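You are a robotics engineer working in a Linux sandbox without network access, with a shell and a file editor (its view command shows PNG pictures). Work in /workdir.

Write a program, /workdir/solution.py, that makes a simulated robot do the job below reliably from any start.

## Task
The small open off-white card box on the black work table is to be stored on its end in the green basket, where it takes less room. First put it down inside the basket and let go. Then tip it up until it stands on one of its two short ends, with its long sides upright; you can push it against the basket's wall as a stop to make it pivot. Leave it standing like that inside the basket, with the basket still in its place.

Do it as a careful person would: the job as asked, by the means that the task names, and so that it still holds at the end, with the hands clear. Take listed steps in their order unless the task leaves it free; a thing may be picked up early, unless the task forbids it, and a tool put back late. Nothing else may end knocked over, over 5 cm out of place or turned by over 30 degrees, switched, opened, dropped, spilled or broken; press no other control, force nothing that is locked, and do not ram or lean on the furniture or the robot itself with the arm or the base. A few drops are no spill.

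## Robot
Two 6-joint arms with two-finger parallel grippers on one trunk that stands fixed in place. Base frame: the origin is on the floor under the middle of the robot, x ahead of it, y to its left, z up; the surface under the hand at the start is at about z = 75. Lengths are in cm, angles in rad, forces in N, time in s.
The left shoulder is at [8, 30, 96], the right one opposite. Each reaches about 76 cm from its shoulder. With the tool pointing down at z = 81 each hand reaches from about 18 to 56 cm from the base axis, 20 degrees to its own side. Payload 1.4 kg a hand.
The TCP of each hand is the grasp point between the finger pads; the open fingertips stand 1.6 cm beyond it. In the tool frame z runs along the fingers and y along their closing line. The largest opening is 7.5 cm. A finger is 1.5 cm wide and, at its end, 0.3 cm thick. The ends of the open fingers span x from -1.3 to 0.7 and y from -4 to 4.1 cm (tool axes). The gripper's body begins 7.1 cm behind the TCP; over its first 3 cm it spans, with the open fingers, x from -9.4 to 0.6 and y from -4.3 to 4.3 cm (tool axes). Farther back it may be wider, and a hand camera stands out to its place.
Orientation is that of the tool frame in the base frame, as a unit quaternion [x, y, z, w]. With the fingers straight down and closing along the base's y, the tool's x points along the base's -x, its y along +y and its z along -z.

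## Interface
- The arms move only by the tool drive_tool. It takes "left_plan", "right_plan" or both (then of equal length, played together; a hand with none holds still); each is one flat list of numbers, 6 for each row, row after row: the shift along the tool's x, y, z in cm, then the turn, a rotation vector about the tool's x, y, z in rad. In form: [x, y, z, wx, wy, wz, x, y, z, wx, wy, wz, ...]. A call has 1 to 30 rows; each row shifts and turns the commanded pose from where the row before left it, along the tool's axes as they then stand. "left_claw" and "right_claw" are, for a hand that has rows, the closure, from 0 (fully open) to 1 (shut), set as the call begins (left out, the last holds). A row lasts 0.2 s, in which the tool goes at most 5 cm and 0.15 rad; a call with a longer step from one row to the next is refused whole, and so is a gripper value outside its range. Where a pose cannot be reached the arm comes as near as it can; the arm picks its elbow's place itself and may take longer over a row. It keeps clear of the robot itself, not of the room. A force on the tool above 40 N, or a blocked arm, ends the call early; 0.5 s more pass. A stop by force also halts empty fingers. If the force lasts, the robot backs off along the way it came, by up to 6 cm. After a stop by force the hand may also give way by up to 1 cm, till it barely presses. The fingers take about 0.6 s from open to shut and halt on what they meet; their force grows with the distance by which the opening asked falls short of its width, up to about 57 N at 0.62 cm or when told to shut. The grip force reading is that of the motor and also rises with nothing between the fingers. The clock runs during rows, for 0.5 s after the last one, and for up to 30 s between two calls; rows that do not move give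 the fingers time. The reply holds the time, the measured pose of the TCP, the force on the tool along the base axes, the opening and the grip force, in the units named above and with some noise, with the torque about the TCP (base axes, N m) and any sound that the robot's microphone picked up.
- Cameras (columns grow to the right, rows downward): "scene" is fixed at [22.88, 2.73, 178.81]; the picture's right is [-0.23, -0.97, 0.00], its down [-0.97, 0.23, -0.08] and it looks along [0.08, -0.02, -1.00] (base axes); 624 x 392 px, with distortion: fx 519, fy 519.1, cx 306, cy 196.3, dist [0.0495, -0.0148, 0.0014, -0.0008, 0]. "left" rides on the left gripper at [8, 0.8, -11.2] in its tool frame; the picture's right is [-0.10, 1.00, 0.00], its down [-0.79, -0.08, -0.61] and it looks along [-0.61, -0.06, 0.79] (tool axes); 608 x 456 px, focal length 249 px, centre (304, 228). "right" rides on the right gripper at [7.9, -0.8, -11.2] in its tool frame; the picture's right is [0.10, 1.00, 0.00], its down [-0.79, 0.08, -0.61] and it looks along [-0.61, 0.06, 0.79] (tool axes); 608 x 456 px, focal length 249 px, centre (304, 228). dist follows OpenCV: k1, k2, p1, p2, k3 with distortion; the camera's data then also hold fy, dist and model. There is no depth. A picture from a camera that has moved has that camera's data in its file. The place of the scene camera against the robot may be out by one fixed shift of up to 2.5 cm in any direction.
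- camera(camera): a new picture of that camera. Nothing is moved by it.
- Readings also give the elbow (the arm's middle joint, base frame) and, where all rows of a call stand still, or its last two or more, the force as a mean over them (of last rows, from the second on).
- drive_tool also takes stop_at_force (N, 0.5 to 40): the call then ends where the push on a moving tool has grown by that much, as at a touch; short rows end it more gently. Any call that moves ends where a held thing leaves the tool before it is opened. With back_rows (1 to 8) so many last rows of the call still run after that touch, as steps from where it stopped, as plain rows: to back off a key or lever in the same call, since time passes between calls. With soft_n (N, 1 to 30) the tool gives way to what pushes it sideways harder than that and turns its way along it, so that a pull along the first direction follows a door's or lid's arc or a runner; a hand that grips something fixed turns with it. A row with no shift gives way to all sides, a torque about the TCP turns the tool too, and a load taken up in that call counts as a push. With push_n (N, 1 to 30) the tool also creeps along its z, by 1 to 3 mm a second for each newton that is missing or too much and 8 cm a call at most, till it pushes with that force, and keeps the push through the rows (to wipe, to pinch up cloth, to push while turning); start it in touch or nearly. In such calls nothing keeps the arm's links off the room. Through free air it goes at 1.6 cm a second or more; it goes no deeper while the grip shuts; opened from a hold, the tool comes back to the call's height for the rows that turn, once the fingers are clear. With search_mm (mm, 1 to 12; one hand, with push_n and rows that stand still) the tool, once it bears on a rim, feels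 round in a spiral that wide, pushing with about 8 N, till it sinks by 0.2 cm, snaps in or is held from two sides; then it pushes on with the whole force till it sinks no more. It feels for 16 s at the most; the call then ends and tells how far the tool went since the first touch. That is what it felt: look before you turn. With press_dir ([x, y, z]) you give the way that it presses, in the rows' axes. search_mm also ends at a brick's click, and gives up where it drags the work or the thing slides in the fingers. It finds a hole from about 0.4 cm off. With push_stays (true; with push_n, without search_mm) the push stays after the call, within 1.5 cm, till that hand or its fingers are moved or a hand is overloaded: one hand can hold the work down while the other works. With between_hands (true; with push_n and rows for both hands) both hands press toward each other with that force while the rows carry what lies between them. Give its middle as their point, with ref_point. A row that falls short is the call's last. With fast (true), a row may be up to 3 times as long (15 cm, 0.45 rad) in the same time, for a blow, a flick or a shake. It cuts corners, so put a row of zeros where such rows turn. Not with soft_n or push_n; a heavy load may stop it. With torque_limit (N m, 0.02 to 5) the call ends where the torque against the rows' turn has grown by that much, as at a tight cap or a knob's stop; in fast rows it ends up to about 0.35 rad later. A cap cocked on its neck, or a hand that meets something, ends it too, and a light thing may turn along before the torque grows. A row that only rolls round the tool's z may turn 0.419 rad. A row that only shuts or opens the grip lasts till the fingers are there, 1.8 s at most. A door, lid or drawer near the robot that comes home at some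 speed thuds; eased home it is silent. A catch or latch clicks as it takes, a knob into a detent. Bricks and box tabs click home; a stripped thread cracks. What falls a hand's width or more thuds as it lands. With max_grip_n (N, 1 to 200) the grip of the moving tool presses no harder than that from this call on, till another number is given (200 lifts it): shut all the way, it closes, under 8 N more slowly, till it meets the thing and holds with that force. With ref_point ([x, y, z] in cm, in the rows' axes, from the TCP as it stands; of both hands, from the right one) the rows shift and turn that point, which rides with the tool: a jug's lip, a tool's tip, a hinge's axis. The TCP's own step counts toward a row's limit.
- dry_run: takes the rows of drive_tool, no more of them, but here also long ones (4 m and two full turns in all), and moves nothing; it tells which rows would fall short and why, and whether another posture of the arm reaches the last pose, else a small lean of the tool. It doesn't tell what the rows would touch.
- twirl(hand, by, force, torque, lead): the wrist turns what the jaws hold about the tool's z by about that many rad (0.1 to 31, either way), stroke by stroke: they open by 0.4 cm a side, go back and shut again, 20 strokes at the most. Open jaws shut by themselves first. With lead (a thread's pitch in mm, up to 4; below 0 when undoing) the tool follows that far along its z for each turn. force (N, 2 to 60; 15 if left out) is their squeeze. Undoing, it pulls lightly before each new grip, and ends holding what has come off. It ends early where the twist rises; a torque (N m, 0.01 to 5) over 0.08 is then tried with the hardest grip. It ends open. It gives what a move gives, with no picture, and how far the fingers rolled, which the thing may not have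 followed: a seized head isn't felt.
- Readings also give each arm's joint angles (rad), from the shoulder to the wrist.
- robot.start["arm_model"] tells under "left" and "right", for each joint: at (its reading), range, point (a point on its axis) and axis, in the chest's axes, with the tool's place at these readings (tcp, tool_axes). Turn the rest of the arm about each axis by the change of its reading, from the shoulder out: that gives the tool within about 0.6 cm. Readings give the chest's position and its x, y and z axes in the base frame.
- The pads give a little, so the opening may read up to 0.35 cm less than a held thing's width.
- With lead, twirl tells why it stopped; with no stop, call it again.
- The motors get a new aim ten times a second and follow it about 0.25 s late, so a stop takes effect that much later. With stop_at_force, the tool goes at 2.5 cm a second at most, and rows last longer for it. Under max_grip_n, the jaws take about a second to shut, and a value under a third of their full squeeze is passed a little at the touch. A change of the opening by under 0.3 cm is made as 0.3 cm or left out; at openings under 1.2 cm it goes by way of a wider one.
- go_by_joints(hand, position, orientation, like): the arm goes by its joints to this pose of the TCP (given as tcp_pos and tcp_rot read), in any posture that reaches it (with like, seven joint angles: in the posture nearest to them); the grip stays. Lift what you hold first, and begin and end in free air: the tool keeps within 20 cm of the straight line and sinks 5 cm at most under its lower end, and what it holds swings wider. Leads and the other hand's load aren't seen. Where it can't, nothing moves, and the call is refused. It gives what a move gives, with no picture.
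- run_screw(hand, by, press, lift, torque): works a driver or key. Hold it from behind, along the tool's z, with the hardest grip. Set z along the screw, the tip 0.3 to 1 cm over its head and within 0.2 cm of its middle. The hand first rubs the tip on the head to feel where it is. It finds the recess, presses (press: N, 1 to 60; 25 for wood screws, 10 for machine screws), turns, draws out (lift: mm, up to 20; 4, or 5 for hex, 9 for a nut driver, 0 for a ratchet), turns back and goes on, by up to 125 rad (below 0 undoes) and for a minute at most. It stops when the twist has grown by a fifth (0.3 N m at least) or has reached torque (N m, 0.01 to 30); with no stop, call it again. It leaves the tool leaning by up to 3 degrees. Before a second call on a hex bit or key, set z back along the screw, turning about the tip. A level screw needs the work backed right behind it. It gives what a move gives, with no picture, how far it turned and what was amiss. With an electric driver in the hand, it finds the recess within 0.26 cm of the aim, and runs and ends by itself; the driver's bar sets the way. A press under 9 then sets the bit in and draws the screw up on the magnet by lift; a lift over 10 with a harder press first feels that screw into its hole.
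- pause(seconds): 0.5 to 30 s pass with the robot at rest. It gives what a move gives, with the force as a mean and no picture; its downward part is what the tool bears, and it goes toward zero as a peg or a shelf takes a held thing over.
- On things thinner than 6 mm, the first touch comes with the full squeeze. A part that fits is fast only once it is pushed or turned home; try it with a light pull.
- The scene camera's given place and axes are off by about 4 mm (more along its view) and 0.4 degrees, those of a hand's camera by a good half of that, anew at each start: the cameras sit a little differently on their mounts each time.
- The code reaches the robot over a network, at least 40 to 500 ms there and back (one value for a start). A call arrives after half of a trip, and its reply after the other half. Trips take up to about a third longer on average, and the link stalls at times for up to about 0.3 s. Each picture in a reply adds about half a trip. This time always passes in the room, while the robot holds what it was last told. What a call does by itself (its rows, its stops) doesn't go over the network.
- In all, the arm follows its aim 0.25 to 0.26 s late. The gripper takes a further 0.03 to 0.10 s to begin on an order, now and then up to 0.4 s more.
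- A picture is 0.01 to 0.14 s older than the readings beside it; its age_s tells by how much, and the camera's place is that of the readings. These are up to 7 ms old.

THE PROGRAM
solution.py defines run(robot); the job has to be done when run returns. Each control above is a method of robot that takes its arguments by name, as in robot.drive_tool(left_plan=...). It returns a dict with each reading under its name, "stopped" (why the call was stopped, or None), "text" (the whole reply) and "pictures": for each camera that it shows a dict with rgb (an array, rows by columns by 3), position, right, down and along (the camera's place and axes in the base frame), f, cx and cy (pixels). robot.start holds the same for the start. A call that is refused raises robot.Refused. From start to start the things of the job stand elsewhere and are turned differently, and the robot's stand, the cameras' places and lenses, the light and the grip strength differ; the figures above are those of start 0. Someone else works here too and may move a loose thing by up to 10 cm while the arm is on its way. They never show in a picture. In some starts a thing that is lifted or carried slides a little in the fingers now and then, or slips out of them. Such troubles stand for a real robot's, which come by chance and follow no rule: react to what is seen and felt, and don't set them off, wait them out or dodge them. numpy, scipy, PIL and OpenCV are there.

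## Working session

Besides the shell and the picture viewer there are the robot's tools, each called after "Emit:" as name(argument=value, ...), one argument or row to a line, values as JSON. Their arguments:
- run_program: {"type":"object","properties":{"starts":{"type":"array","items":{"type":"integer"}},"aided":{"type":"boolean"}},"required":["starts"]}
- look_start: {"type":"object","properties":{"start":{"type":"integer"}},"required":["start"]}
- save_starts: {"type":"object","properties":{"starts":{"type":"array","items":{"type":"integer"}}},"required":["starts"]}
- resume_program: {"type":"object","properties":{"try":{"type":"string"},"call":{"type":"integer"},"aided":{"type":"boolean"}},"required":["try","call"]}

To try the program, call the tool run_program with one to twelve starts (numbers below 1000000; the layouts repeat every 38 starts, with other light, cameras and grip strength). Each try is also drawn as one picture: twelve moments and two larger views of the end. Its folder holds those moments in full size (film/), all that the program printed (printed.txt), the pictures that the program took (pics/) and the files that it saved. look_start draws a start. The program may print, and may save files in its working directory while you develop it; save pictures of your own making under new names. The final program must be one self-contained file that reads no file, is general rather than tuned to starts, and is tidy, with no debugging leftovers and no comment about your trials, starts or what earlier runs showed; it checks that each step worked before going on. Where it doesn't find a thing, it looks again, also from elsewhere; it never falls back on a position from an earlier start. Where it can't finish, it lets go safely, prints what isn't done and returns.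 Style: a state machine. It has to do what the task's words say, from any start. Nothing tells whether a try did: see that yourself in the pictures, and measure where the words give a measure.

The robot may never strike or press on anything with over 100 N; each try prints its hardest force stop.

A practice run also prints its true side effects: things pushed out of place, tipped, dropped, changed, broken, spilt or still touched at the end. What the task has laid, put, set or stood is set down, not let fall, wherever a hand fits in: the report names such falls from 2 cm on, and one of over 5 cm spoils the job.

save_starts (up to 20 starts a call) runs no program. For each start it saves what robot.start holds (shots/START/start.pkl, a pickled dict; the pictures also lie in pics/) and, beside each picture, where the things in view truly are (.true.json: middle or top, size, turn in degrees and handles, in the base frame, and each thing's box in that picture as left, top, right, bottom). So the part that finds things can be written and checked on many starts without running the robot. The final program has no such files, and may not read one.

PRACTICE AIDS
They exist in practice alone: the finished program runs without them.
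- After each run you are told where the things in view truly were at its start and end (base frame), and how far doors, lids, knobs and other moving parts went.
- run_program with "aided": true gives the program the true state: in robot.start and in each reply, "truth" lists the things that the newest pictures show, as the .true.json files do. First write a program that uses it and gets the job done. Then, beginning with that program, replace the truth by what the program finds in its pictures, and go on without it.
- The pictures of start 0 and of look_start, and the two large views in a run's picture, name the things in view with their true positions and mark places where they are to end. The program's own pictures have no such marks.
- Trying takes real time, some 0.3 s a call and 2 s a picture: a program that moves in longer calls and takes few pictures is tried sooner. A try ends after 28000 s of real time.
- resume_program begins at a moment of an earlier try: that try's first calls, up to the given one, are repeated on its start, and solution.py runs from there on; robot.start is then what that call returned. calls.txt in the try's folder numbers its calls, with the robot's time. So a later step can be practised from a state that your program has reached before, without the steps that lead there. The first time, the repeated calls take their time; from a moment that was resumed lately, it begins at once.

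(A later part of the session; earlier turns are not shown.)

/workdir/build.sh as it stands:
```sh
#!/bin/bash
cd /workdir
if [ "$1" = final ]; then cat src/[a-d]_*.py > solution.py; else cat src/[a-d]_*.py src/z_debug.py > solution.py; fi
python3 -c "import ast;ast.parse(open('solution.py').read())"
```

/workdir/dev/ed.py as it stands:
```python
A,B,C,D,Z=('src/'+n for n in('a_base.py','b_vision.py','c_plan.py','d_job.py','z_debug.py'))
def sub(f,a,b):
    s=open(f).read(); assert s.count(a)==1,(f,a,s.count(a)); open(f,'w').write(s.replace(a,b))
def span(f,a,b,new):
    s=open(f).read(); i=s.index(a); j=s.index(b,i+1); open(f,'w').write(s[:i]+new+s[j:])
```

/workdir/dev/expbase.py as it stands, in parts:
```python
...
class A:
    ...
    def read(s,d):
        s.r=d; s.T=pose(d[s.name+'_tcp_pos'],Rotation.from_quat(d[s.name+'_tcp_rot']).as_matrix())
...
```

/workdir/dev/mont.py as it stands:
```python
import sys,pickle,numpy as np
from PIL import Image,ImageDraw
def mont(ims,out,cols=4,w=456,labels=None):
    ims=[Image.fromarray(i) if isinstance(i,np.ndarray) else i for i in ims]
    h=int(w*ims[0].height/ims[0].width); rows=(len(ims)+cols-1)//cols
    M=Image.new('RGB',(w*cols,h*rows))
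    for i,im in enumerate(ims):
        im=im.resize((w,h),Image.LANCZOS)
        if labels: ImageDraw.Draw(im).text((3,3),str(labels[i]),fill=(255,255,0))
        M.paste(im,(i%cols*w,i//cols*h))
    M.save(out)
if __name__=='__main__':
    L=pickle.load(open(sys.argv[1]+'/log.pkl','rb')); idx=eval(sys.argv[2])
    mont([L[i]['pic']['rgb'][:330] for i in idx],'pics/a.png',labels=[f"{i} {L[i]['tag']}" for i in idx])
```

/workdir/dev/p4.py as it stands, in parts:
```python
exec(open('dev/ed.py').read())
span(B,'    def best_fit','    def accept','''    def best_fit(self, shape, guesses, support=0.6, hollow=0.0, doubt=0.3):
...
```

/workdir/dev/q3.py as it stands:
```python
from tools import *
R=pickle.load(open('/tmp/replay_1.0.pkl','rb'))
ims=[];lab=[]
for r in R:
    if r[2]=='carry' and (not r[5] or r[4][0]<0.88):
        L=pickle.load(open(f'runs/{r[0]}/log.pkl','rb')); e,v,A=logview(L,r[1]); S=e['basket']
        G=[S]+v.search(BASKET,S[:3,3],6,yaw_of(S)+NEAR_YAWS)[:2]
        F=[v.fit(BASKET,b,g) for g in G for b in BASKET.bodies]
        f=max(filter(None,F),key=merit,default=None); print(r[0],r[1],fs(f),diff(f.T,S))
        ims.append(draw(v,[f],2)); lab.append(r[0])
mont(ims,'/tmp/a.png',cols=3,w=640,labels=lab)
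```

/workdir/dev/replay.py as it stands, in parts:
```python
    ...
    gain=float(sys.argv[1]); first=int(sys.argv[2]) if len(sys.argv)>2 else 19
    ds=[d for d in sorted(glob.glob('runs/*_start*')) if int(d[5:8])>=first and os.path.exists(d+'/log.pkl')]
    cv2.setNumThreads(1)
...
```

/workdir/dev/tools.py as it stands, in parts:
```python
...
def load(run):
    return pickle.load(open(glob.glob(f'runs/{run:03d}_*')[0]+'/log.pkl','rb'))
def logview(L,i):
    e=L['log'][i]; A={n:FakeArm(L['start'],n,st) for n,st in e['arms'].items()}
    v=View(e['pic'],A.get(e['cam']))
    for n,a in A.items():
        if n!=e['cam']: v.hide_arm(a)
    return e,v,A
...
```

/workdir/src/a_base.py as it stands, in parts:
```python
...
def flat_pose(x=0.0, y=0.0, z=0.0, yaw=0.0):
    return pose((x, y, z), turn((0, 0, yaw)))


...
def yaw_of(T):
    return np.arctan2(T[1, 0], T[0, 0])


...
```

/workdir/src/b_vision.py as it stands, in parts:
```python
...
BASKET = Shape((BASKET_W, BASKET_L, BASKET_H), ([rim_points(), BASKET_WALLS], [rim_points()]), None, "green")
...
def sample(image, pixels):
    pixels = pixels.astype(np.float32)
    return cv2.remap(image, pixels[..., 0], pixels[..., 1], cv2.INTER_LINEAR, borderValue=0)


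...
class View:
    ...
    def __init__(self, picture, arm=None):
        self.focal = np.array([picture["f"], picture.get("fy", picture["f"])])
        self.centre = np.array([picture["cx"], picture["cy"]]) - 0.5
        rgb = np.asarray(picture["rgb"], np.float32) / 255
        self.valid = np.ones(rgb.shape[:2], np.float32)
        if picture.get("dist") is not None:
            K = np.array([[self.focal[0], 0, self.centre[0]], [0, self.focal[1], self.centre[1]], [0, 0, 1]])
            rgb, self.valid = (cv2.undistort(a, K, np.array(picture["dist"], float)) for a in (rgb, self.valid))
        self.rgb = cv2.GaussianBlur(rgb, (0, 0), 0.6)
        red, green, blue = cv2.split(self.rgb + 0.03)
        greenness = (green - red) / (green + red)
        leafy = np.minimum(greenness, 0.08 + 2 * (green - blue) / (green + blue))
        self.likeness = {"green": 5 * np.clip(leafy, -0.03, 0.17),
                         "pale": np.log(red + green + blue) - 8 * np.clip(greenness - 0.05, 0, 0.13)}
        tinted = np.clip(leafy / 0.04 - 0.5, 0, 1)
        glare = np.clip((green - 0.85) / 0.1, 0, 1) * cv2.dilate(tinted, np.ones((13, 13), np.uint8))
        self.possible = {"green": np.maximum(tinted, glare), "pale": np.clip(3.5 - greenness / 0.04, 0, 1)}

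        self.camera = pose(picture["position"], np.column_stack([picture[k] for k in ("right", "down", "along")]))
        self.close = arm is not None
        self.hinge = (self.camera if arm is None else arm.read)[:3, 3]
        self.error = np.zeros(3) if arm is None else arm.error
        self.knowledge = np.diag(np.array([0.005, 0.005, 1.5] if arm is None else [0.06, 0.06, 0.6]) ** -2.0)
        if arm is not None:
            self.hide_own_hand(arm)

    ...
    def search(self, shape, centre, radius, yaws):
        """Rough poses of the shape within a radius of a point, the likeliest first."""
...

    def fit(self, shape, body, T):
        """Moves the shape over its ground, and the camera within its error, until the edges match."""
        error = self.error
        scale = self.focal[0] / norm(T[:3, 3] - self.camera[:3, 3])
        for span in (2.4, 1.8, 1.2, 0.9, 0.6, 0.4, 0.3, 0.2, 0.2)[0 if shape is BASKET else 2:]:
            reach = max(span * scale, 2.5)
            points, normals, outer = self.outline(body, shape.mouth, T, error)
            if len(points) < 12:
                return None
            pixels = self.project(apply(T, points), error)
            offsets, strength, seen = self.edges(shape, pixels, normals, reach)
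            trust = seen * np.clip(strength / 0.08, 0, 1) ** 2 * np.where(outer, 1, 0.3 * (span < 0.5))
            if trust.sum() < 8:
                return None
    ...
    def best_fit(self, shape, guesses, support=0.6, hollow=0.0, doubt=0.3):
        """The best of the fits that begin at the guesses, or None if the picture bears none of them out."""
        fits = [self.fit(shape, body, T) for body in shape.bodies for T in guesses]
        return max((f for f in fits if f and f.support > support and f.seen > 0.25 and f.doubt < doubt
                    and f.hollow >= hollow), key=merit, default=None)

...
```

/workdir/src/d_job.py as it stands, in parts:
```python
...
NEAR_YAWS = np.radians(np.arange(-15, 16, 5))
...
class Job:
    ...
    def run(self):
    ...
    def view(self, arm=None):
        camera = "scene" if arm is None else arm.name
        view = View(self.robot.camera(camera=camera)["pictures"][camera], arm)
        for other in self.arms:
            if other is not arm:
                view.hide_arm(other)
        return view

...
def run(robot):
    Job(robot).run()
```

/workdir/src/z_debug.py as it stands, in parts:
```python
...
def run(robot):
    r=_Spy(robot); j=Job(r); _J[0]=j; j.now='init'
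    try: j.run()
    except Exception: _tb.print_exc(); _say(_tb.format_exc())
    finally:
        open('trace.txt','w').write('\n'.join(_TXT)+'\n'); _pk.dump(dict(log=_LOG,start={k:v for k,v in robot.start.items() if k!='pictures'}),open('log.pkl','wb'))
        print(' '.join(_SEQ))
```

View /tmp/a.png

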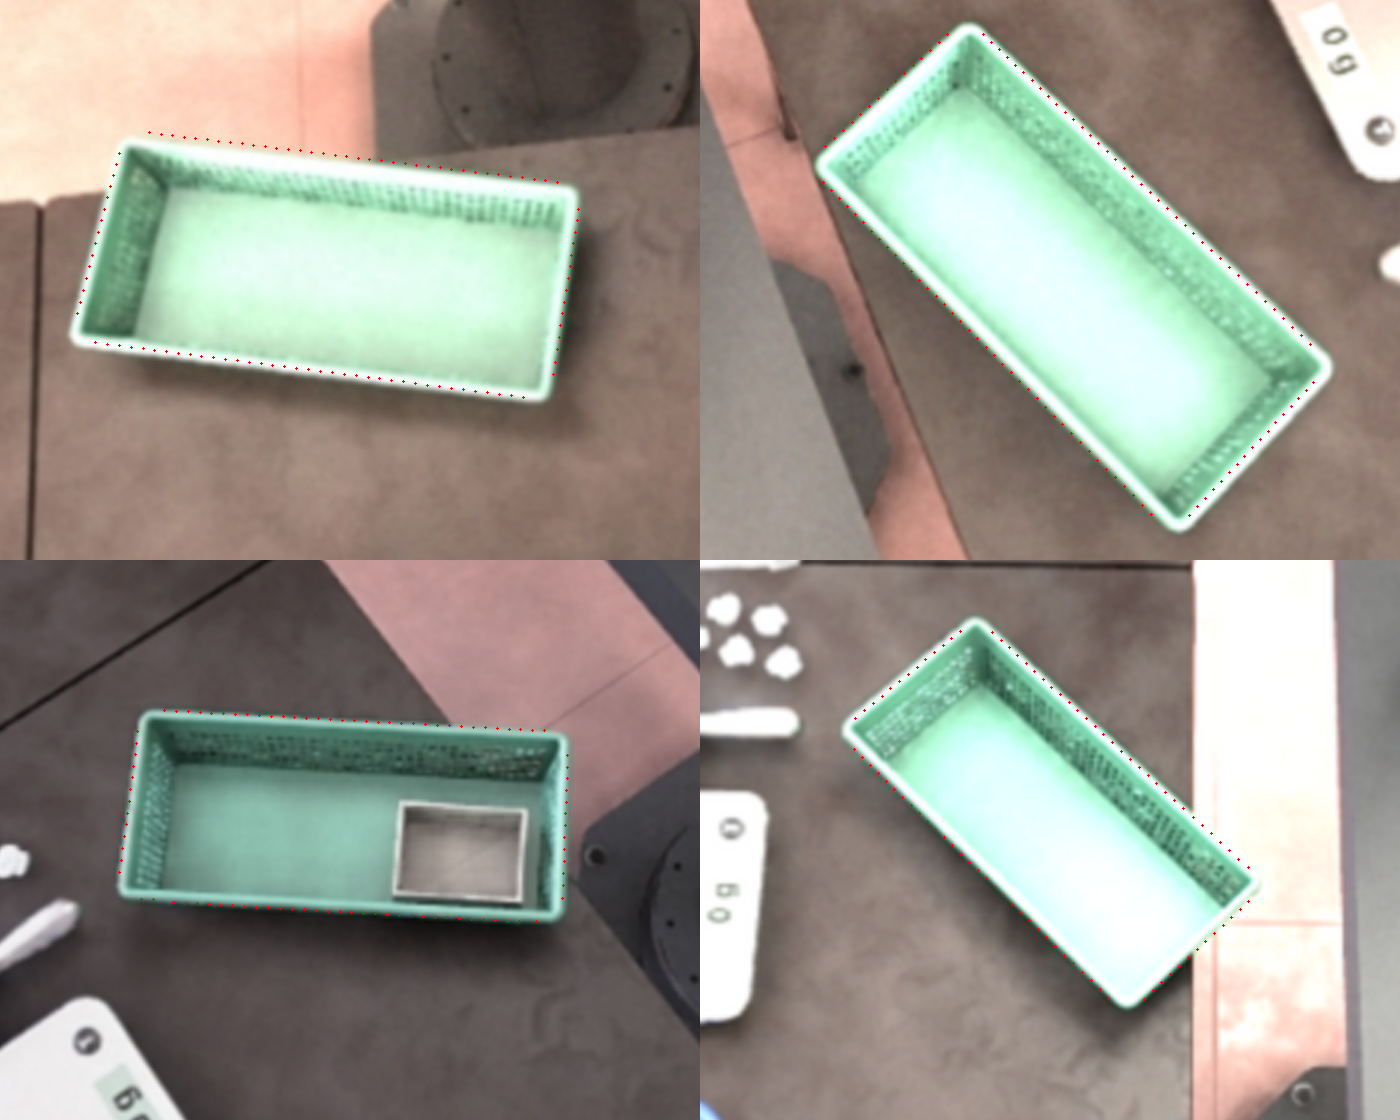

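```bash
cd /workdir; sed -i 's/fs(f),diff(f.T,S))/fs(f),f and diff(f.T,S))/' dev/q3.py; python3 dev/q3.py
```

```text
019_start3 6 None None
020_start40 4 sup 0.81 seen 0.79 dbt 0.03 hol 0.00 miss 0.47 err [-1.75 -2.22 -0.13] [1.38 2.25 0.59]
020_start43 4 sup 0.79 seen 0.51 dbt 0.04 hol 0.00 miss 0.51 err [-0.59  2.63  0.18] [-1.1  -1.14 -1.47]
020_start58 4 sup 0.80 seen 0.65 dbt 0.03 hol 0.00 miss 0.41 err [-0.99 -0.24 -0.05] [ 0.04  1.54 -0.11]
021_start40 3 sup 0.82 seen 0.78 dbt 0.03 hol 0.00 miss 0.44 err [-1.91 -2.23 -0.13] [1.37 2.2  0.66]
021_start47 3 sup 0.77 seen 0.53 dbt 0.04 hol 0.00 miss 0.45 err [-0.82  0.49  0.25] [-0.51 -2.36 -1.44]
022_start119 3 sup 0.83 seen 0.64 dbt 0.03 hol 0.00 miss 0.37 err [-0.48 -0.6   0.12] [-0.55 -0.96 -0.36]
022_start120 3 sup 0.87 seen 0.64 dbt 0.03 hol 0.00 miss 0.30 err [-0.21  2.25 -0.01] [-0.96 -2.8   0.69]
```

View /tmp/a.png

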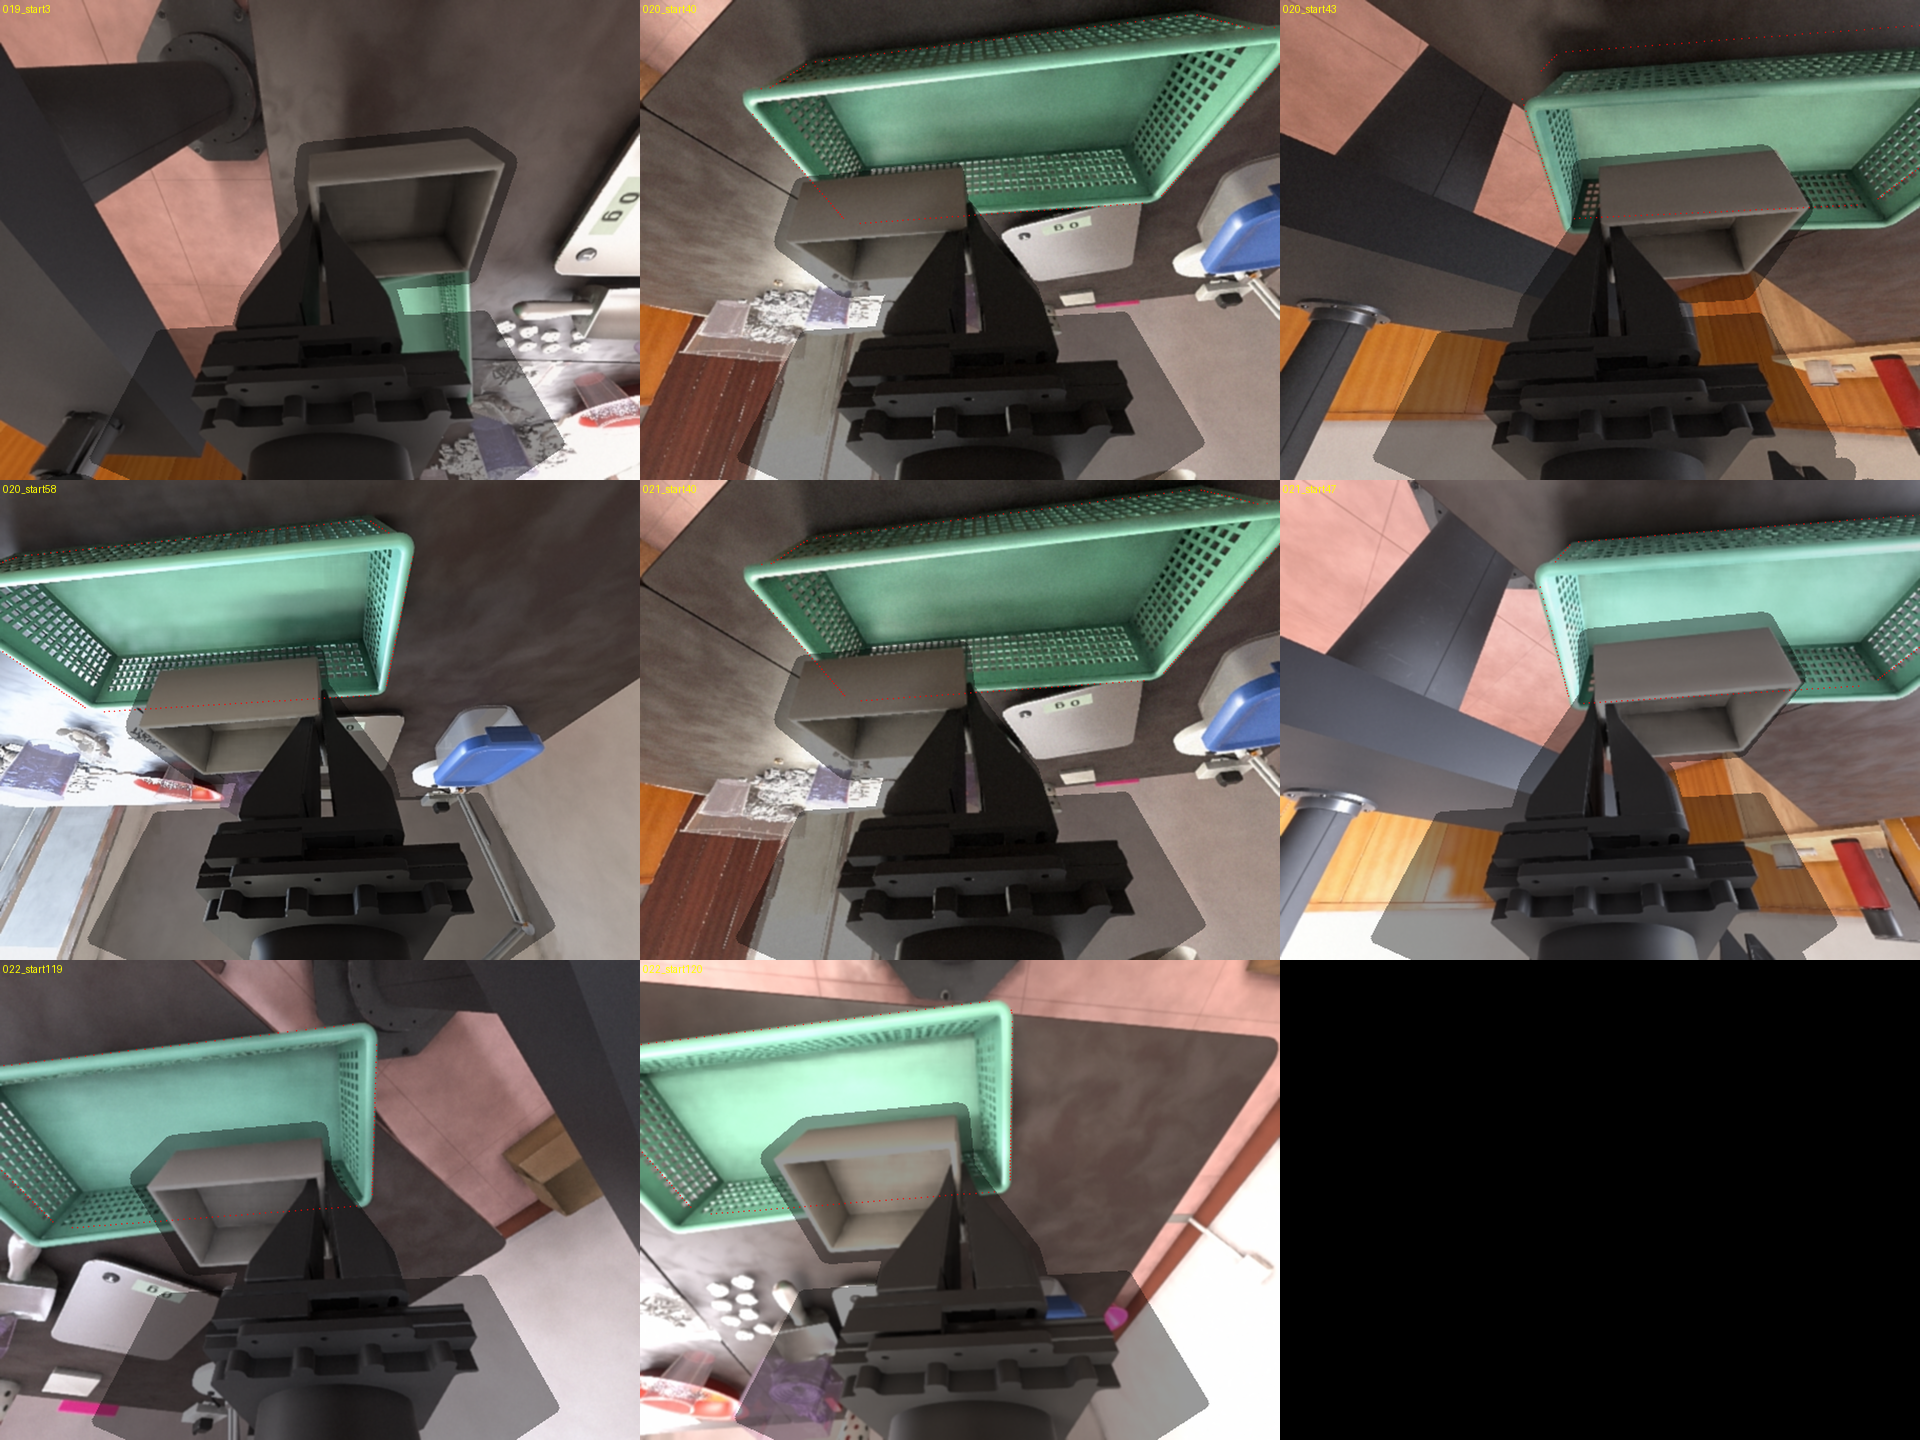

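```bash
cd /workdir; python3 - <<'E'
exec(open('dev/ed.py').read())
sub(B,'''        glare = np.clip((green - 0.85) / 0.1, 0, 1) * cv2.dilate(tinted, np.ones((13, 13), np.uint8))
        self.possible = {"green": np.maximum(tinted, glare), "pale": np.clip(3.5 - greenness / 0.04, 0, 1)}
''','''        around = cv2.dilate(tinted, np.ones((13, 13), np.uint8))
        glare = around * np.clip((green - 0.85) / 0.1, 0, 1)
        deep_inside = cv2.erode(around, np.ones((27, 27), np.uint8))
        self.possible = {"green": np.maximum(tinted, glare) * (1 - deep_inside),
                         "pale": np.clip(3.5 - greenness / 0.04, 0, 1)}
''')
E
python3 dev/replay.py 1 | grep " bk"; python3 dev/q3.py
```

```text
approach    bk? n  7 sup 0.95 0.96 0.99 1.00 hol 0.00 0.00 0.00 0.00 miss 0.11 0.13 0.15 dev [0.43 2.91] | 4 019_start1:1 020_start52:1 022_start118:3 022_start128:1
carry       bk  n 42 sup 0.72 0.77 0.95 1.00 hol 0.00 0.00 0.00 0.00 miss 0.10 0.27 0.66 dev [1.79 3.22] | 1 019_start3:6
go_over_box bk  n 26 sup 0.97 0.99 1.00 1.00 hol 0.00 0.00 0.00 0.00 miss 0.06 0.12 0.20 dev [0.72 3.72] | 0
pinch       bk? n  6 sup 0.95 0.96 0.99 1.00 hol 0.00 0.00 0.00 0.00 miss 0.11 0.16 0.21 dev [0.5 3. ] | 3 020_start52:2 022_start118:4 022_start128:2
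survey      bk  n 51 sup 0.90 1.00 1.00 1.00 hol 0.00 0.00 0.00 0.00 miss 0.07 0.14 0.31 dev [1.2  0.74] | 0
019_start10 4 sup 0.85 seen 0.60 dbt 0.05 hol 0.00 miss 0.27 err [ 0.92 -2.09 -0.07] [-0.86  0.86  3.42]
019_start3 6 None None
020_start40 4 sup 0.82 seen 0.79 dbt 0.03 hol 0.00 miss 0.47 err [-1.9  -2.25 -0.12] [1.38 2.2  0.66]
020_start45 4 sup 0.79 seen 0.62 dbt 0.04 hol 0.00 miss 0.42 err [-0.94 -3.02 -0.04] [-0.03  0.7  -0.71]
020_start46 6 sup 0.74 seen 0.78 dbt 0.05 hol 0.00 miss 0.41 err [ 1.19  0.45 -0.79] [-0.44 -0.16 -1.79]
020_start54 4 sup 0.84 seen 0.64 dbt 0.05 hol 0.00 miss 0.45 err [1.62 3.41 0.02] [-0.75 -0.81  1.81]
020_start58 4 sup 0.75 seen 0.64 dbt 0.03 hol 0.00 miss 0.66 err [-1.92  1.13 -0.33] [-0.89  1.3   0.04]
020_start60 4 sup 0.87 seen 0.41 dbt 0.03 hol 0.00 miss 0.30 err [ 1.98 -0.17 -0.4 ] [-0.81  0.47 -0.09]
021_start40 3 sup 0.79 seen 0.78 dbt 0.03 hol 0.00 miss 0.47 err [-2.   -2.25 -0.12] [1.37 2.18 0.7 ]
021_start46 6 sup 0.72 seen 0.79 dbt 0.05 hol 0.00 miss 0.43 err [ 1.32  0.41 -0.78] [-0.39 -0.12 -1.85]
021_start60 3 sup 0.84 seen 0.43 dbt 0.03 hol 0.00 miss 0.36 err [ 1.72 -1.45 -0.59] [-0.64  0.37  0.15]
021_start61 3 sup 0.88 seen 0.67 dbt 0.03 hol 0.00 miss 0.36 err [ 0.62  1.06 -0.33] [-0.55 -0.54  1.45]
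021_start62 3 sup 0.77 seen 0.79 dbt 0.03 hol 0.00 miss 0.50 err [-0.59  0.09 -0.07] [ 0.49 -0.18  0.06]
021_start65 3 sup 0.79 seen 0.66 dbt 0.02 hol 0.00 miss 0.37 err [ 0.65 -0.28  0.09] [-0.15  0.46 -1.14]
021_start67 3 sup 0.81 seen 0.41 dbt 0.06 hol 0.00 miss 0.50 err [-1.94 -0.99 -0.16] [-0.13  0.23 -2.08]
022_start121 5 sup 0.76 seen 0.56 dbt 0.05 hol 0.00 miss 0.40 err [-1.1  -3.02 -0.25] [ 0.33  1.58 -0.86]
022_start122 3 sup 0.78 seen 0.82 dbt 0.03 hol 0.00 miss 0.47 err [ 1.69  0.2  -0.7 ] [-0.45 -0.6  -1.59]
022_start130 3 sup 0.88 seen 0.65 dbt 0.04 hol 0.00 miss 0.30 err [ 2.01  0.79 -0.52] [ 0.03 -0.65  2.18]
```

View /tmp/a.png

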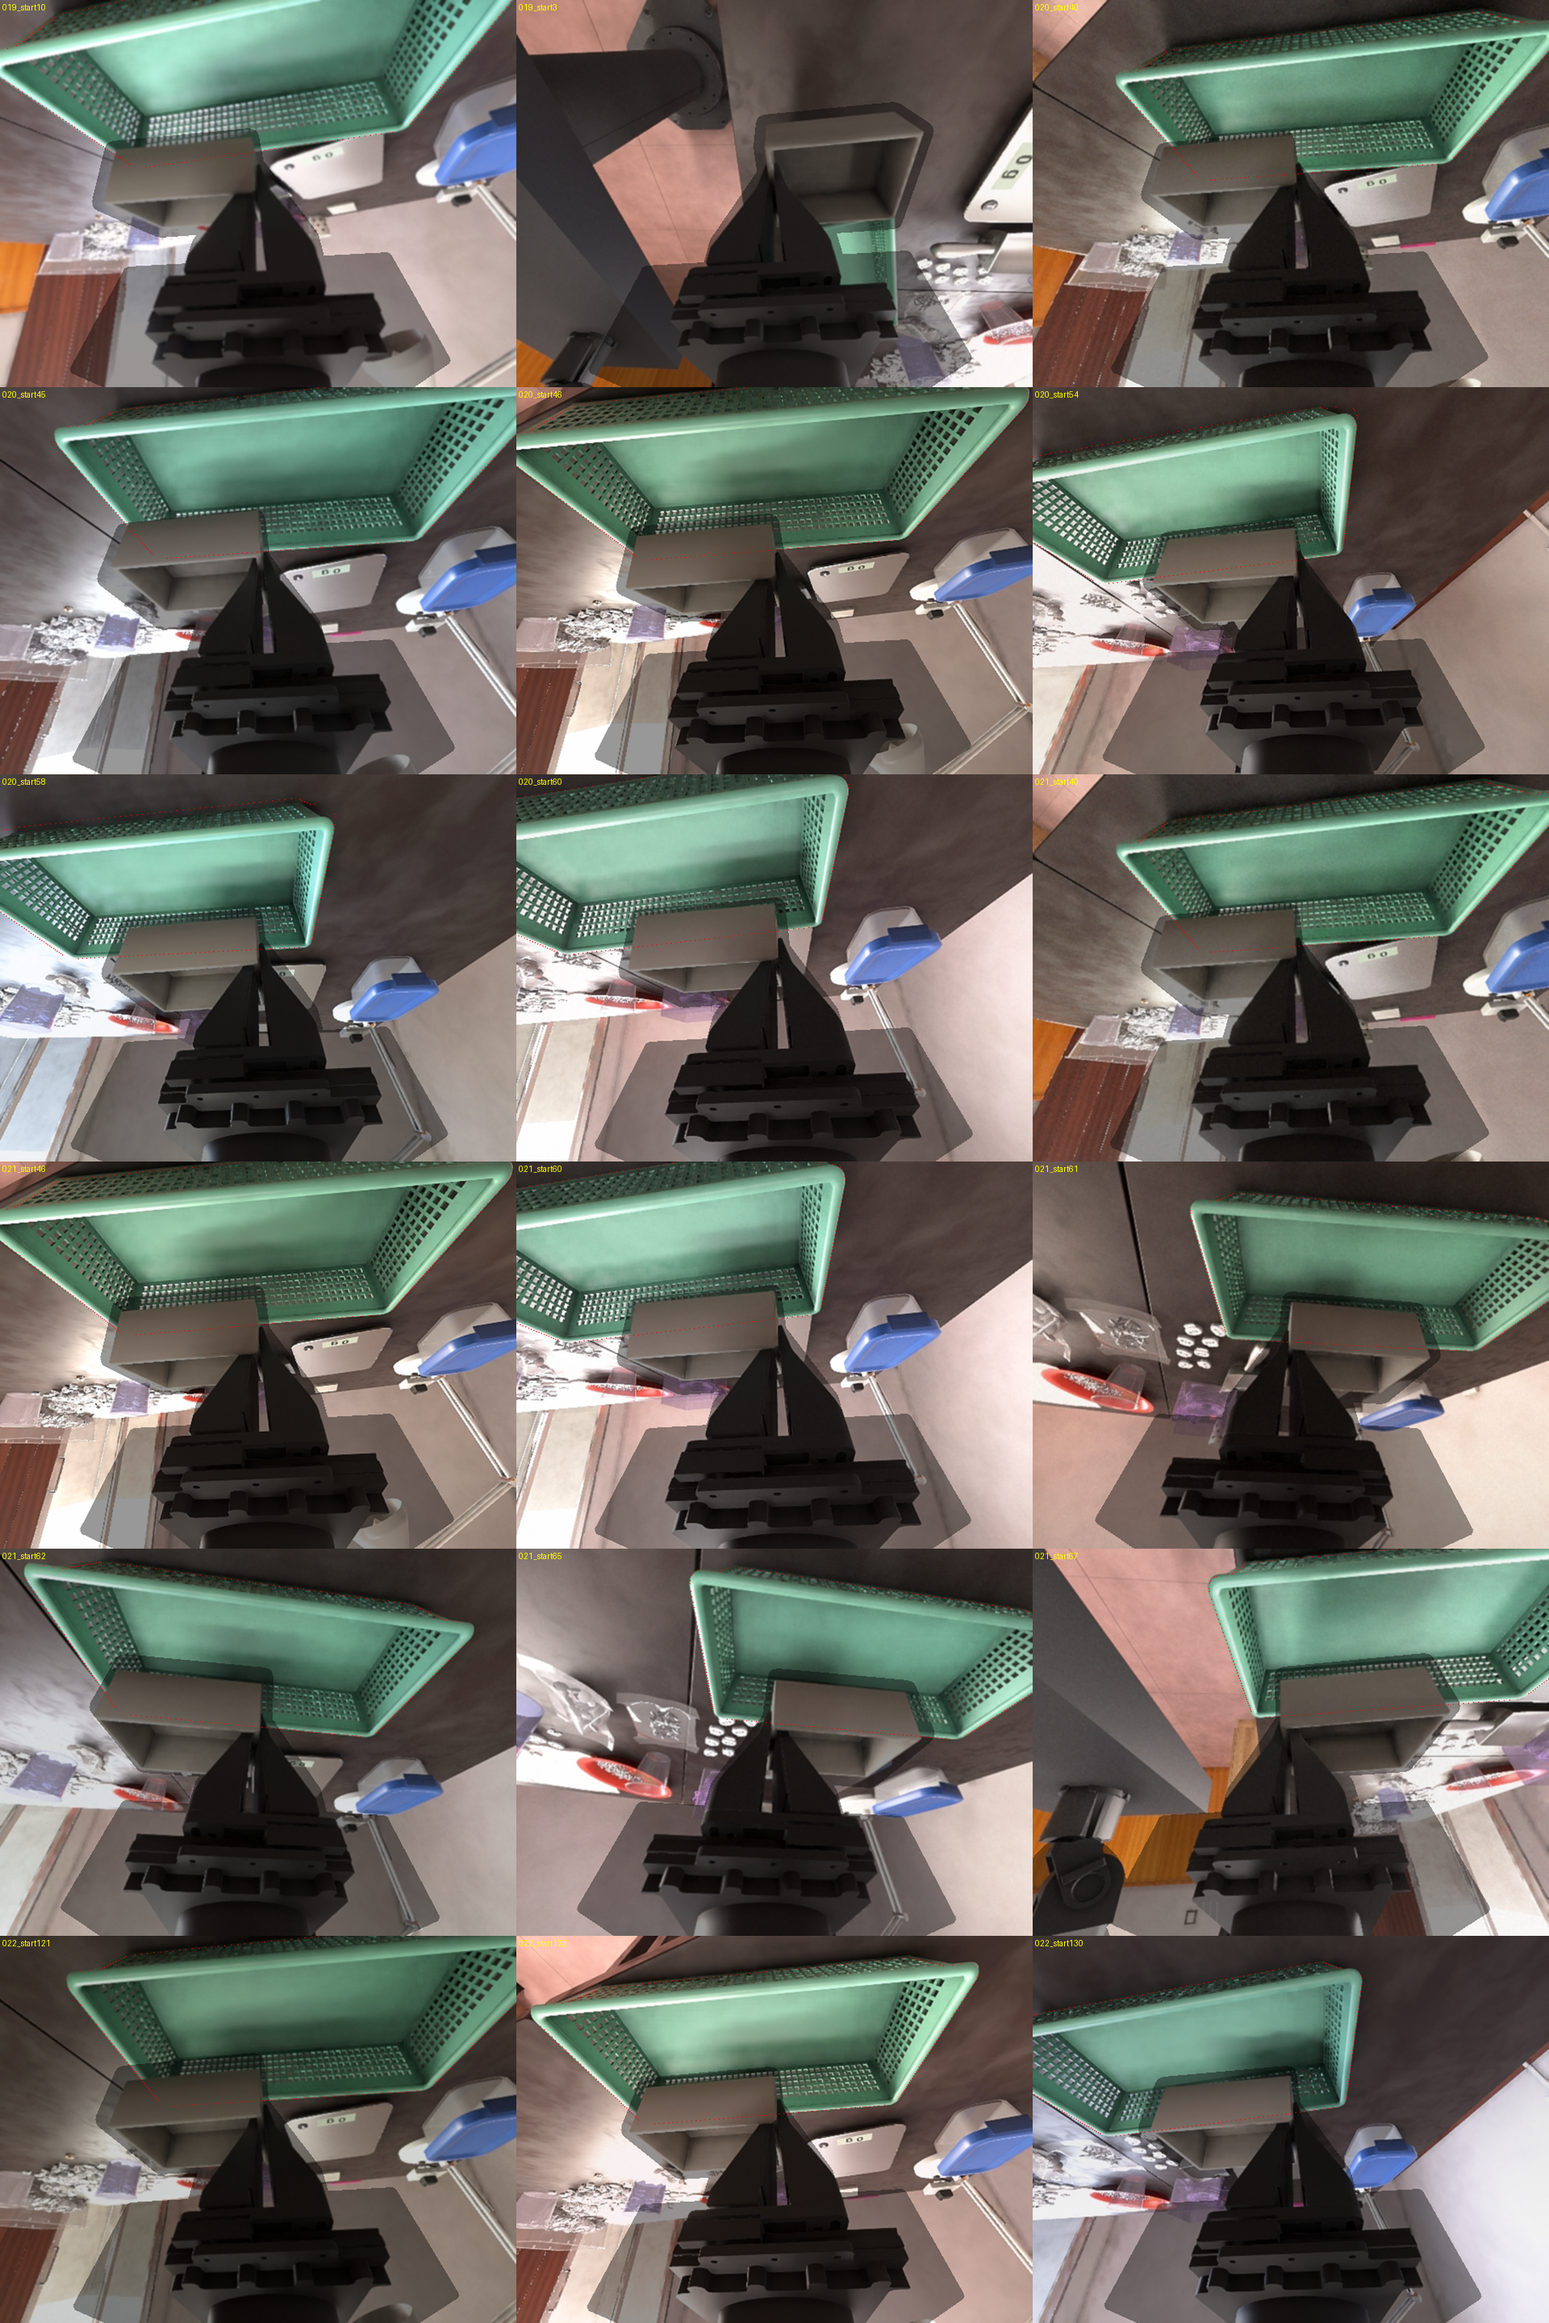

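```bash
cd /workdir; cat > dev/q4.py <<'E'
from tools import *
import re
src=open('src/b_vision.py').read()
items=[]
for d in sorted(glob.glob('runs/*_start*')):
    if int(d[5:8])<19: continue
    L=pickle.load(open(d+'/log.pkl','rb'))
    for i,e in enumerate(L['log']):
        if e['state']=='carry' and e['cam']!='scene' and d!='runs/019_start3': items.append((d,dict(L,log=[e])))
for w in eval(sys.argv[1]):
    exec(src.replace('(1 - deep_inside)',f'(1 - {w} * deep_inside)'))
    out=[]
    for d,L in items:
        e,v,A=logview(L,0); S=e['basket']
        G=[S]+v.search(BASKET,S[:3,3],6,yaw_of(S)+NEAR_YAWS)[:2]
        f=v.best_fit(BASKET,G,support=0.3); out.append((f.support,f.miss,d[5:]))
    out.sort(); print(w,'mean sup %.3f miss %.3f'%(np.mean([o[0] for o in out]),np.mean([o[1] for o in out])),['%.2f %s'%(o[0],o[2]) for o in out[:7]])
E
python3 dev/q4.py "(0,0.4,0.6)" & python3 dev/q4.py "(0.75,0.85,1)"; wait
```

```text
Traceback (most recent call last):
  File "/workdir/dev/q4.py", line 16, in <module>
    f=v.best_fit(BASKET,G,support=0.3); out.append((f.support,f.miss,d[5:]))
                                                    ^^^^^^^^^
AttributeError: 'NoneType' object has no attribute 'support'
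Traceback (most recent call last):
  File "/workdir/dev/q4.py", line 16, in <module>
    f=v.best_fit(BASKET,G,support=0.3); out.append((f.support,f.miss,d[5:]))
                                                    ^^^^^^^^^
AttributeError: 'NoneType' object has no attribute 'support'
```

```bash
cd /workdir; python3 - <<'E'
s=open('dev/q4.py').read()
s=s.replace("deep_inside)'))","deep_inside)'),tools.__dict__); BASKET=tools.BASKET").replace('import re','import tools')
open('dev/q4.py','w').write(s)
E
python3 dev/q4.py "(0,0.4,0.6)" & python3 dev/q4.py "(0.75,0.85,1)"; wait
```

```text
0 mean sup 0.950 miss 0.235 ['0.77 021_start47', '0.79 020_start43', '0.80 020_start58', '0.81 020_start40', '0.82 021_start40', '0.83 022_start119', '0.87 022_start120']
0.4 mean sup 0.957 miss 0.218 ['0.78 020_start43', '0.79 021_start65', '0.80 020_start58', '0.84 022_start120', '0.90 020_start54', '0.90 021_start40', '0.92 020_start40']
0.6 mean sup 0.950 miss 0.226 ['0.78 020_start43', '0.79 021_start65', '0.80 020_start58', '0.86 020_start40', '0.87 021_start40', '0.87 020_start54', '0.88 021_start61']
0.75 mean sup 0.910 miss 0.272 ['0.72 020_start58', '0.73 021_start46', '0.73 020_start46', '0.73 022_start121', '0.76 020_start43', '0.77 021_start67', '0.78 022_start122']
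0.85 mean sup 0.910 miss 0.279 ['0.73 021_start46', '0.73 022_start121', '0.74 020_start46', '0.75 020_start58', '0.77 021_start62', '0.77 021_start67', '0.78 022_start122']
1 mean sup 0.911 miss 0.279 ['0.72 021_start46', '0.74 020_start46', '0.75 020_start58', '0.76 022_start121', '0.77 021_start62', '0.78 022_start122', '0.79 020_start45']
```

```bash
cd /workdir; python3 - <<'E'
s=open('dev/q4.py').read()
s=s.replace("for w in eval(sys.argv[1]):","for w,r in eval(sys.argv[1]):")
s=s.replace("""src.replace('(1 - deep_inside)',f'(1 - {w} * deep_inside)')""",
"""src.replace(' * (1 - deep_inside)','').replace('deep_inside =','self.deep =').replace('        pick = 5 +',f'        if reach > {r}: fall *= 1 - {w}*sample(self.deep, lines)\\n        pick = 5 +')""").replace("print(w,","print(w,r,")
open('dev/q4.py','w').write(s)
E
python3 dev/q4.py "((1,8),(1,14),(1,20))" & python3 dev/q4.py "((.7,8),(.7,14),(.7,4))"; wait
```

```text
0.7 8 mean sup 0.955 miss 0.223 ['0.80 021_start65', '0.80 020_start43', '0.80 020_start58', '0.81 020_start40', '0.82 021_start40', '0.84 020_start54', '0.88 021_start61']
0.7 14 mean sup 0.962 miss 0.211 ['0.79 021_start65', '0.80 020_start43', '0.80 020_start58', '0.88 021_start61', '0.90 020_start54', '0.91 021_start40', '0.92 021_start60']
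0.7 4 mean sup 0.952 miss 0.227 ['0.78 022_start122', '0.80 021_start65', '0.80 020_start43', '0.80 020_start58', '0.81 020_start40', '0.82 021_start40', '0.84 020_start54']
1 8 mean sup 0.949 miss 0.235 ['0.75 020_start58', '0.78 022_start122', '0.79 021_start65', '0.81 020_start40', '0.82 020_start45', '0.82 021_start40', '0.84 020_start54']
1 14 mean sup 0.959 miss 0.220 ['0.75 020_start58', '0.79 021_start65', '0.80 020_start40', '0.82 021_start40', '0.88 021_start61', '0.90 020_start54', '0.92 021_start67']
1 20 mean sup 0.965 miss 0.209 ['0.80 020_start43', '0.80 020_start58', '0.82 021_start40', '0.90 021_start65', '0.90 020_start54', '0.92 021_start67', '0.92 021_start60']
```

```bash
cd /workdir; cat > dev/q4.py <<'E'
from tools import *
import tools
src=open('src/b_vision.py').read()
items=[]
for d in sorted(glob.glob('runs/*_start*')):
    if int(d[5:8])<19: continue
    L=pickle.load(open(d+'/log.pkl','rb'))
    for i,e in enumerate(L['log']):
        if e['state']=='carry' and e['cam']!='scene' and d!='runs/019_start3': items.append((d,dict(L,log=[e])))
for w,mode in eval(sys.argv[1]):
    exec(src.replace('(1 - deep_inside)',f'(1 - {w} * deep_inside)').replace('def fit(self, shape, body, T):','def fit(self, shape, body, T, e0=0):').replace('        error = self.error\n        scale','        error = self.error + e0\n        scale'),tools.__dict__); BASKET=tools.BASKET
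    out=[]; t0=time.time()
    for d,L in items:
        e,v,A=logview(L,0); S=e['basket']
        G=[S]+v.search(BASKET,S[:3,3],6,yaw_of(S)+NEAR_YAWS)[:2]
        f=v.best_fit(BASKET,G,support=0.3)
        if mode=='tilt': F=[v.fit(BASKET,b,f.T,f.error-v.error+np.array(o)) for b in BASKET.bodies for o in ((.05,0,0),(-.05,0,0),(0,.05,0),(0,-.05,0))]
        elif mode=='shift': F=[v.fit(BASKET,b,f.T@flat_pose(*o)) for b in BASKET.bodies for o in ((2,0),(-2,0),(0,2),(0,-2))]
        elif mode=='both': F=[v.fit(BASKET,b,f.T,f.error-v.error+np.array(o)) for b in BASKET.bodies for o in ((0,0,0),(0,0,1),(0,0,-1))]
        f=max([f]+list(filter(None,F)),key=merit)
        out.append((f.support,f.miss,d[5:]))
    out.sort(); print(w,mode,'%.1fs'%((time.time()-t0)/len(items)),'mean sup %.3f miss %.3f'%(np.mean([o[0] for o in out]),np.mean([o[1] for o in out])),['%.2f %s'%(o[0],o[2]) for o in out[:6]])
E
python3 dev/q4.py "((0,'tilt'),(0,'shift'),(0,'both'))" & python3 dev/q4.py "((.4,'tilt'),(.4,'shift'),(.4,'both'))"; wait
```

```text
0 tilt 0.3s mean sup 0.967 miss 0.210 ['0.81 020_start40', '0.82 021_start40', '0.86 020_start58', '0.90 020_start54', '0.91 021_start65', '0.92 021_start60']
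0 shift 0.3s mean sup 0.960 miss 0.222 ['0.81 020_start40', '0.82 021_start40', '0.83 022_start119', '0.86 020_start58', '0.87 020_start47', '0.90 020_start54']
0 both 0.2s mean sup 0.967 miss 0.212 ['0.81 020_start40', '0.82 021_start40', '0.86 020_start58', '0.90 020_start54', '0.91 021_start65', '0.92 021_start67']
0.4 tilt 0.3s mean sup 0.966 miss 0.206 ['0.79 021_start65', '0.80 020_start58', '0.90 020_start54', '0.91 021_start40', '0.92 020_start40', '0.92 021_start67']
0.4 shift 0.3s mean sup 0.963 miss 0.210 ['0.79 021_start65', '0.80 020_start58', '0.89 022_start120', '0.90 020_start54', '0.90 021_start40', '0.92 020_start40']
0.4 both 0.3s mean sup 0.966 miss 0.207 ['0.79 021_start65', '0.80 020_start58', '0.90 020_start54', '0.91 021_start40', '0.92 020_start40', '0.92 021_start67']
```

```bash
cd /workdir; cat > dev/q4.py <<'E'
from tools import *
import tools
src=open('src/b_vision.py').read()
items=[]
for d in sorted(glob.glob('runs/*_start*')):
    if int(d[5:8])<19: continue
    L=pickle.load(open(d+'/log.pkl','rb'))
    for i,e in enumerate(L['log']):
        if e['state']=='carry' and e['cam']!='scene' and d!='runs/019_start3': items.append((d,dict(L,log=[e])))
for w,mode in eval(sys.argv[1]):
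    exec(src.replace('(1 - deep_inside)',f'(1 - {w} * deep_inside)').replace('(2.4, 1.8, 1.2, 0.9',f'({mode}, 1.2, 0.9'),tools.__dict__); BASKET=tools.BASKET
    out=[]; t0=time.time()
    for d,L in items:
        e,v,A=logview(L,0); S=e['basket']
        G=[S]+v.search(BASKET,S[:3,3],6,yaw_of(S)+NEAR_YAWS)[:2]
        f=v.best_fit(BASKET,G,support=0.3)
        out.append((f.support,f.miss,d[5:]))
    out.sort(); print(w,mode,'%.1fs'%((time.time()-t0)/len(items)),'mean sup %.3f miss %.3f'%(np.mean([o[0] for o in out]),np.mean([o[1] for o in out])),['%.2f %s'%(o[0],o[2]) for o in out[:6]])
E
M="('2.4,2.4,2.4,1.8,1.8','3.5,3,2.4,1.8','3,3,3,2.4,1.8','2.4,1.8,1.2,2.4,1.8')"
python3 dev/q4.py "[(0,m) for m in $M]" & python3 dev/q4.py "[(.4,m) for m in $M]"; wait
```

```text
0.4 2.4,2.4,2.4,1.8,1.8 0.2s mean sup 0.959 miss 0.215 ['0.79 021_start65', '0.80 020_start58', '0.84 022_start120', '0.88 021_start61', '0.90 020_start54', '0.90 021_start40']
0.4 3.5,3,2.4,1.8 0.2s mean sup 0.965 miss 0.210 ['0.79 021_start65', '0.80 020_start58', '0.90 020_start54', '0.90 021_start40', '0.92 020_start40', '0.92 021_start67']
0.4 3,3,3,2.4,1.8 0.2s mean sup 0.965 miss 0.207 ['0.79 021_start65', '0.80 020_start58', '0.90 020_start54', '0.90 021_start40', '0.92 020_start40', '0.92 021_start67']
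0.4 2.4,1.8,1.2,2.4,1.8 0.2s mean sup 0.957 miss 0.218 ['0.78 020_start43', '0.79 021_start65', '0.80 020_start58', '0.84 022_start120', '0.90 020_start54', '0.91 021_start40']
0 2.4,2.4,2.4,1.8,1.8 0.2s mean sup 0.960 miss 0.220 ['0.80 020_start43', '0.80 020_start58', '0.83 022_start119', '0.87 022_start120', '0.90 021_start65', '0.90 020_start47']
0 3.5,3,2.4,1.8 0.2s mean sup 0.965 miss 0.219 ['0.71 020_start54', '0.82 021_start40', '0.86 020_start58', '0.90 020_start47', '0.91 021_start65', '0.92 021_start67']
0 3,3,3,2.4,1.8 0.2s mean sup 0.955 miss 0.233 ['0.64 021_start40', '0.67 020_start40', '0.71 020_start54', '0.86 020_start58', '0.91 021_start65', '0.91 020_start47']
0 2.4,1.8,1.2,2.4,1.8 0.2s mean sup 0.961 miss 0.221 ['0.80 020_start43', '0.80 020_start58', '0.83 022_start119', '0.87 022_start120', '0.90 021_start65', '0.90 020_start54']
```

```bash
cd /workdir; python3 - <<'E'
exec(open('dev/ed.py').read())
sub(B,'(1 - deep_inside)','(1 - 0.4 * deep_inside)')
sub(B,'''        for span in (2.4, 1.8, 1.2, 0.9, 0.6, 0.4, 0.3, 0.2, 0.2)[0 if shape is BASKET else 2:]:
''','''        first_spans = (3.5, 3.0, 2.4, 1.8) if shape is BASKET else ()
        for span in first_spans + (1.2, 0.9, 0.6, 0.4, 0.3, 0.2, 0.2):
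''')
sub(Z,'''    try: j.run()
''','''    try: j.run(); j.now='end'; j.view()
''')
E
./build.sh; python3 dev/replay.py 1 | grep " bk"
```

```text
approach    bk? n  7 sup 0.95 0.96 0.99 1.00 hol 0.00 0.00 0.00 0.00 miss 0.11 0.13 0.15 dev [0.44 2.91] | 4 019_start1:1 020_start52:1 022_start118:3 022_start128:1
carry       bk  n 42 sup 0.79 0.92 0.98 1.00 hol 0.00 0.00 0.00 0.00 miss 0.10 0.20 0.41 dev [1.97 3.16] | 1 019_start3:6
go_over_box bk  n 26 sup 0.97 0.99 1.00 1.00 hol 0.00 0.00 0.00 0.00 miss 0.06 0.12 0.20 dev [0.72 3.72] | 0
pinch       bk? n  6 sup 0.95 0.96 0.99 1.00 hol 0.00 0.00 0.00 0.00 miss 0.11 0.17 0.21 dev [0.5  2.98] | 3 020_start52:2 022_start118:4 022_start128:2
survey      bk  n 51 sup 1.00 1.00 1.00 1.00 hol 0.00 0.00 0.00 0.00 miss 0.07 0.13 0.30 dev [1.2  0.74] | 0
```

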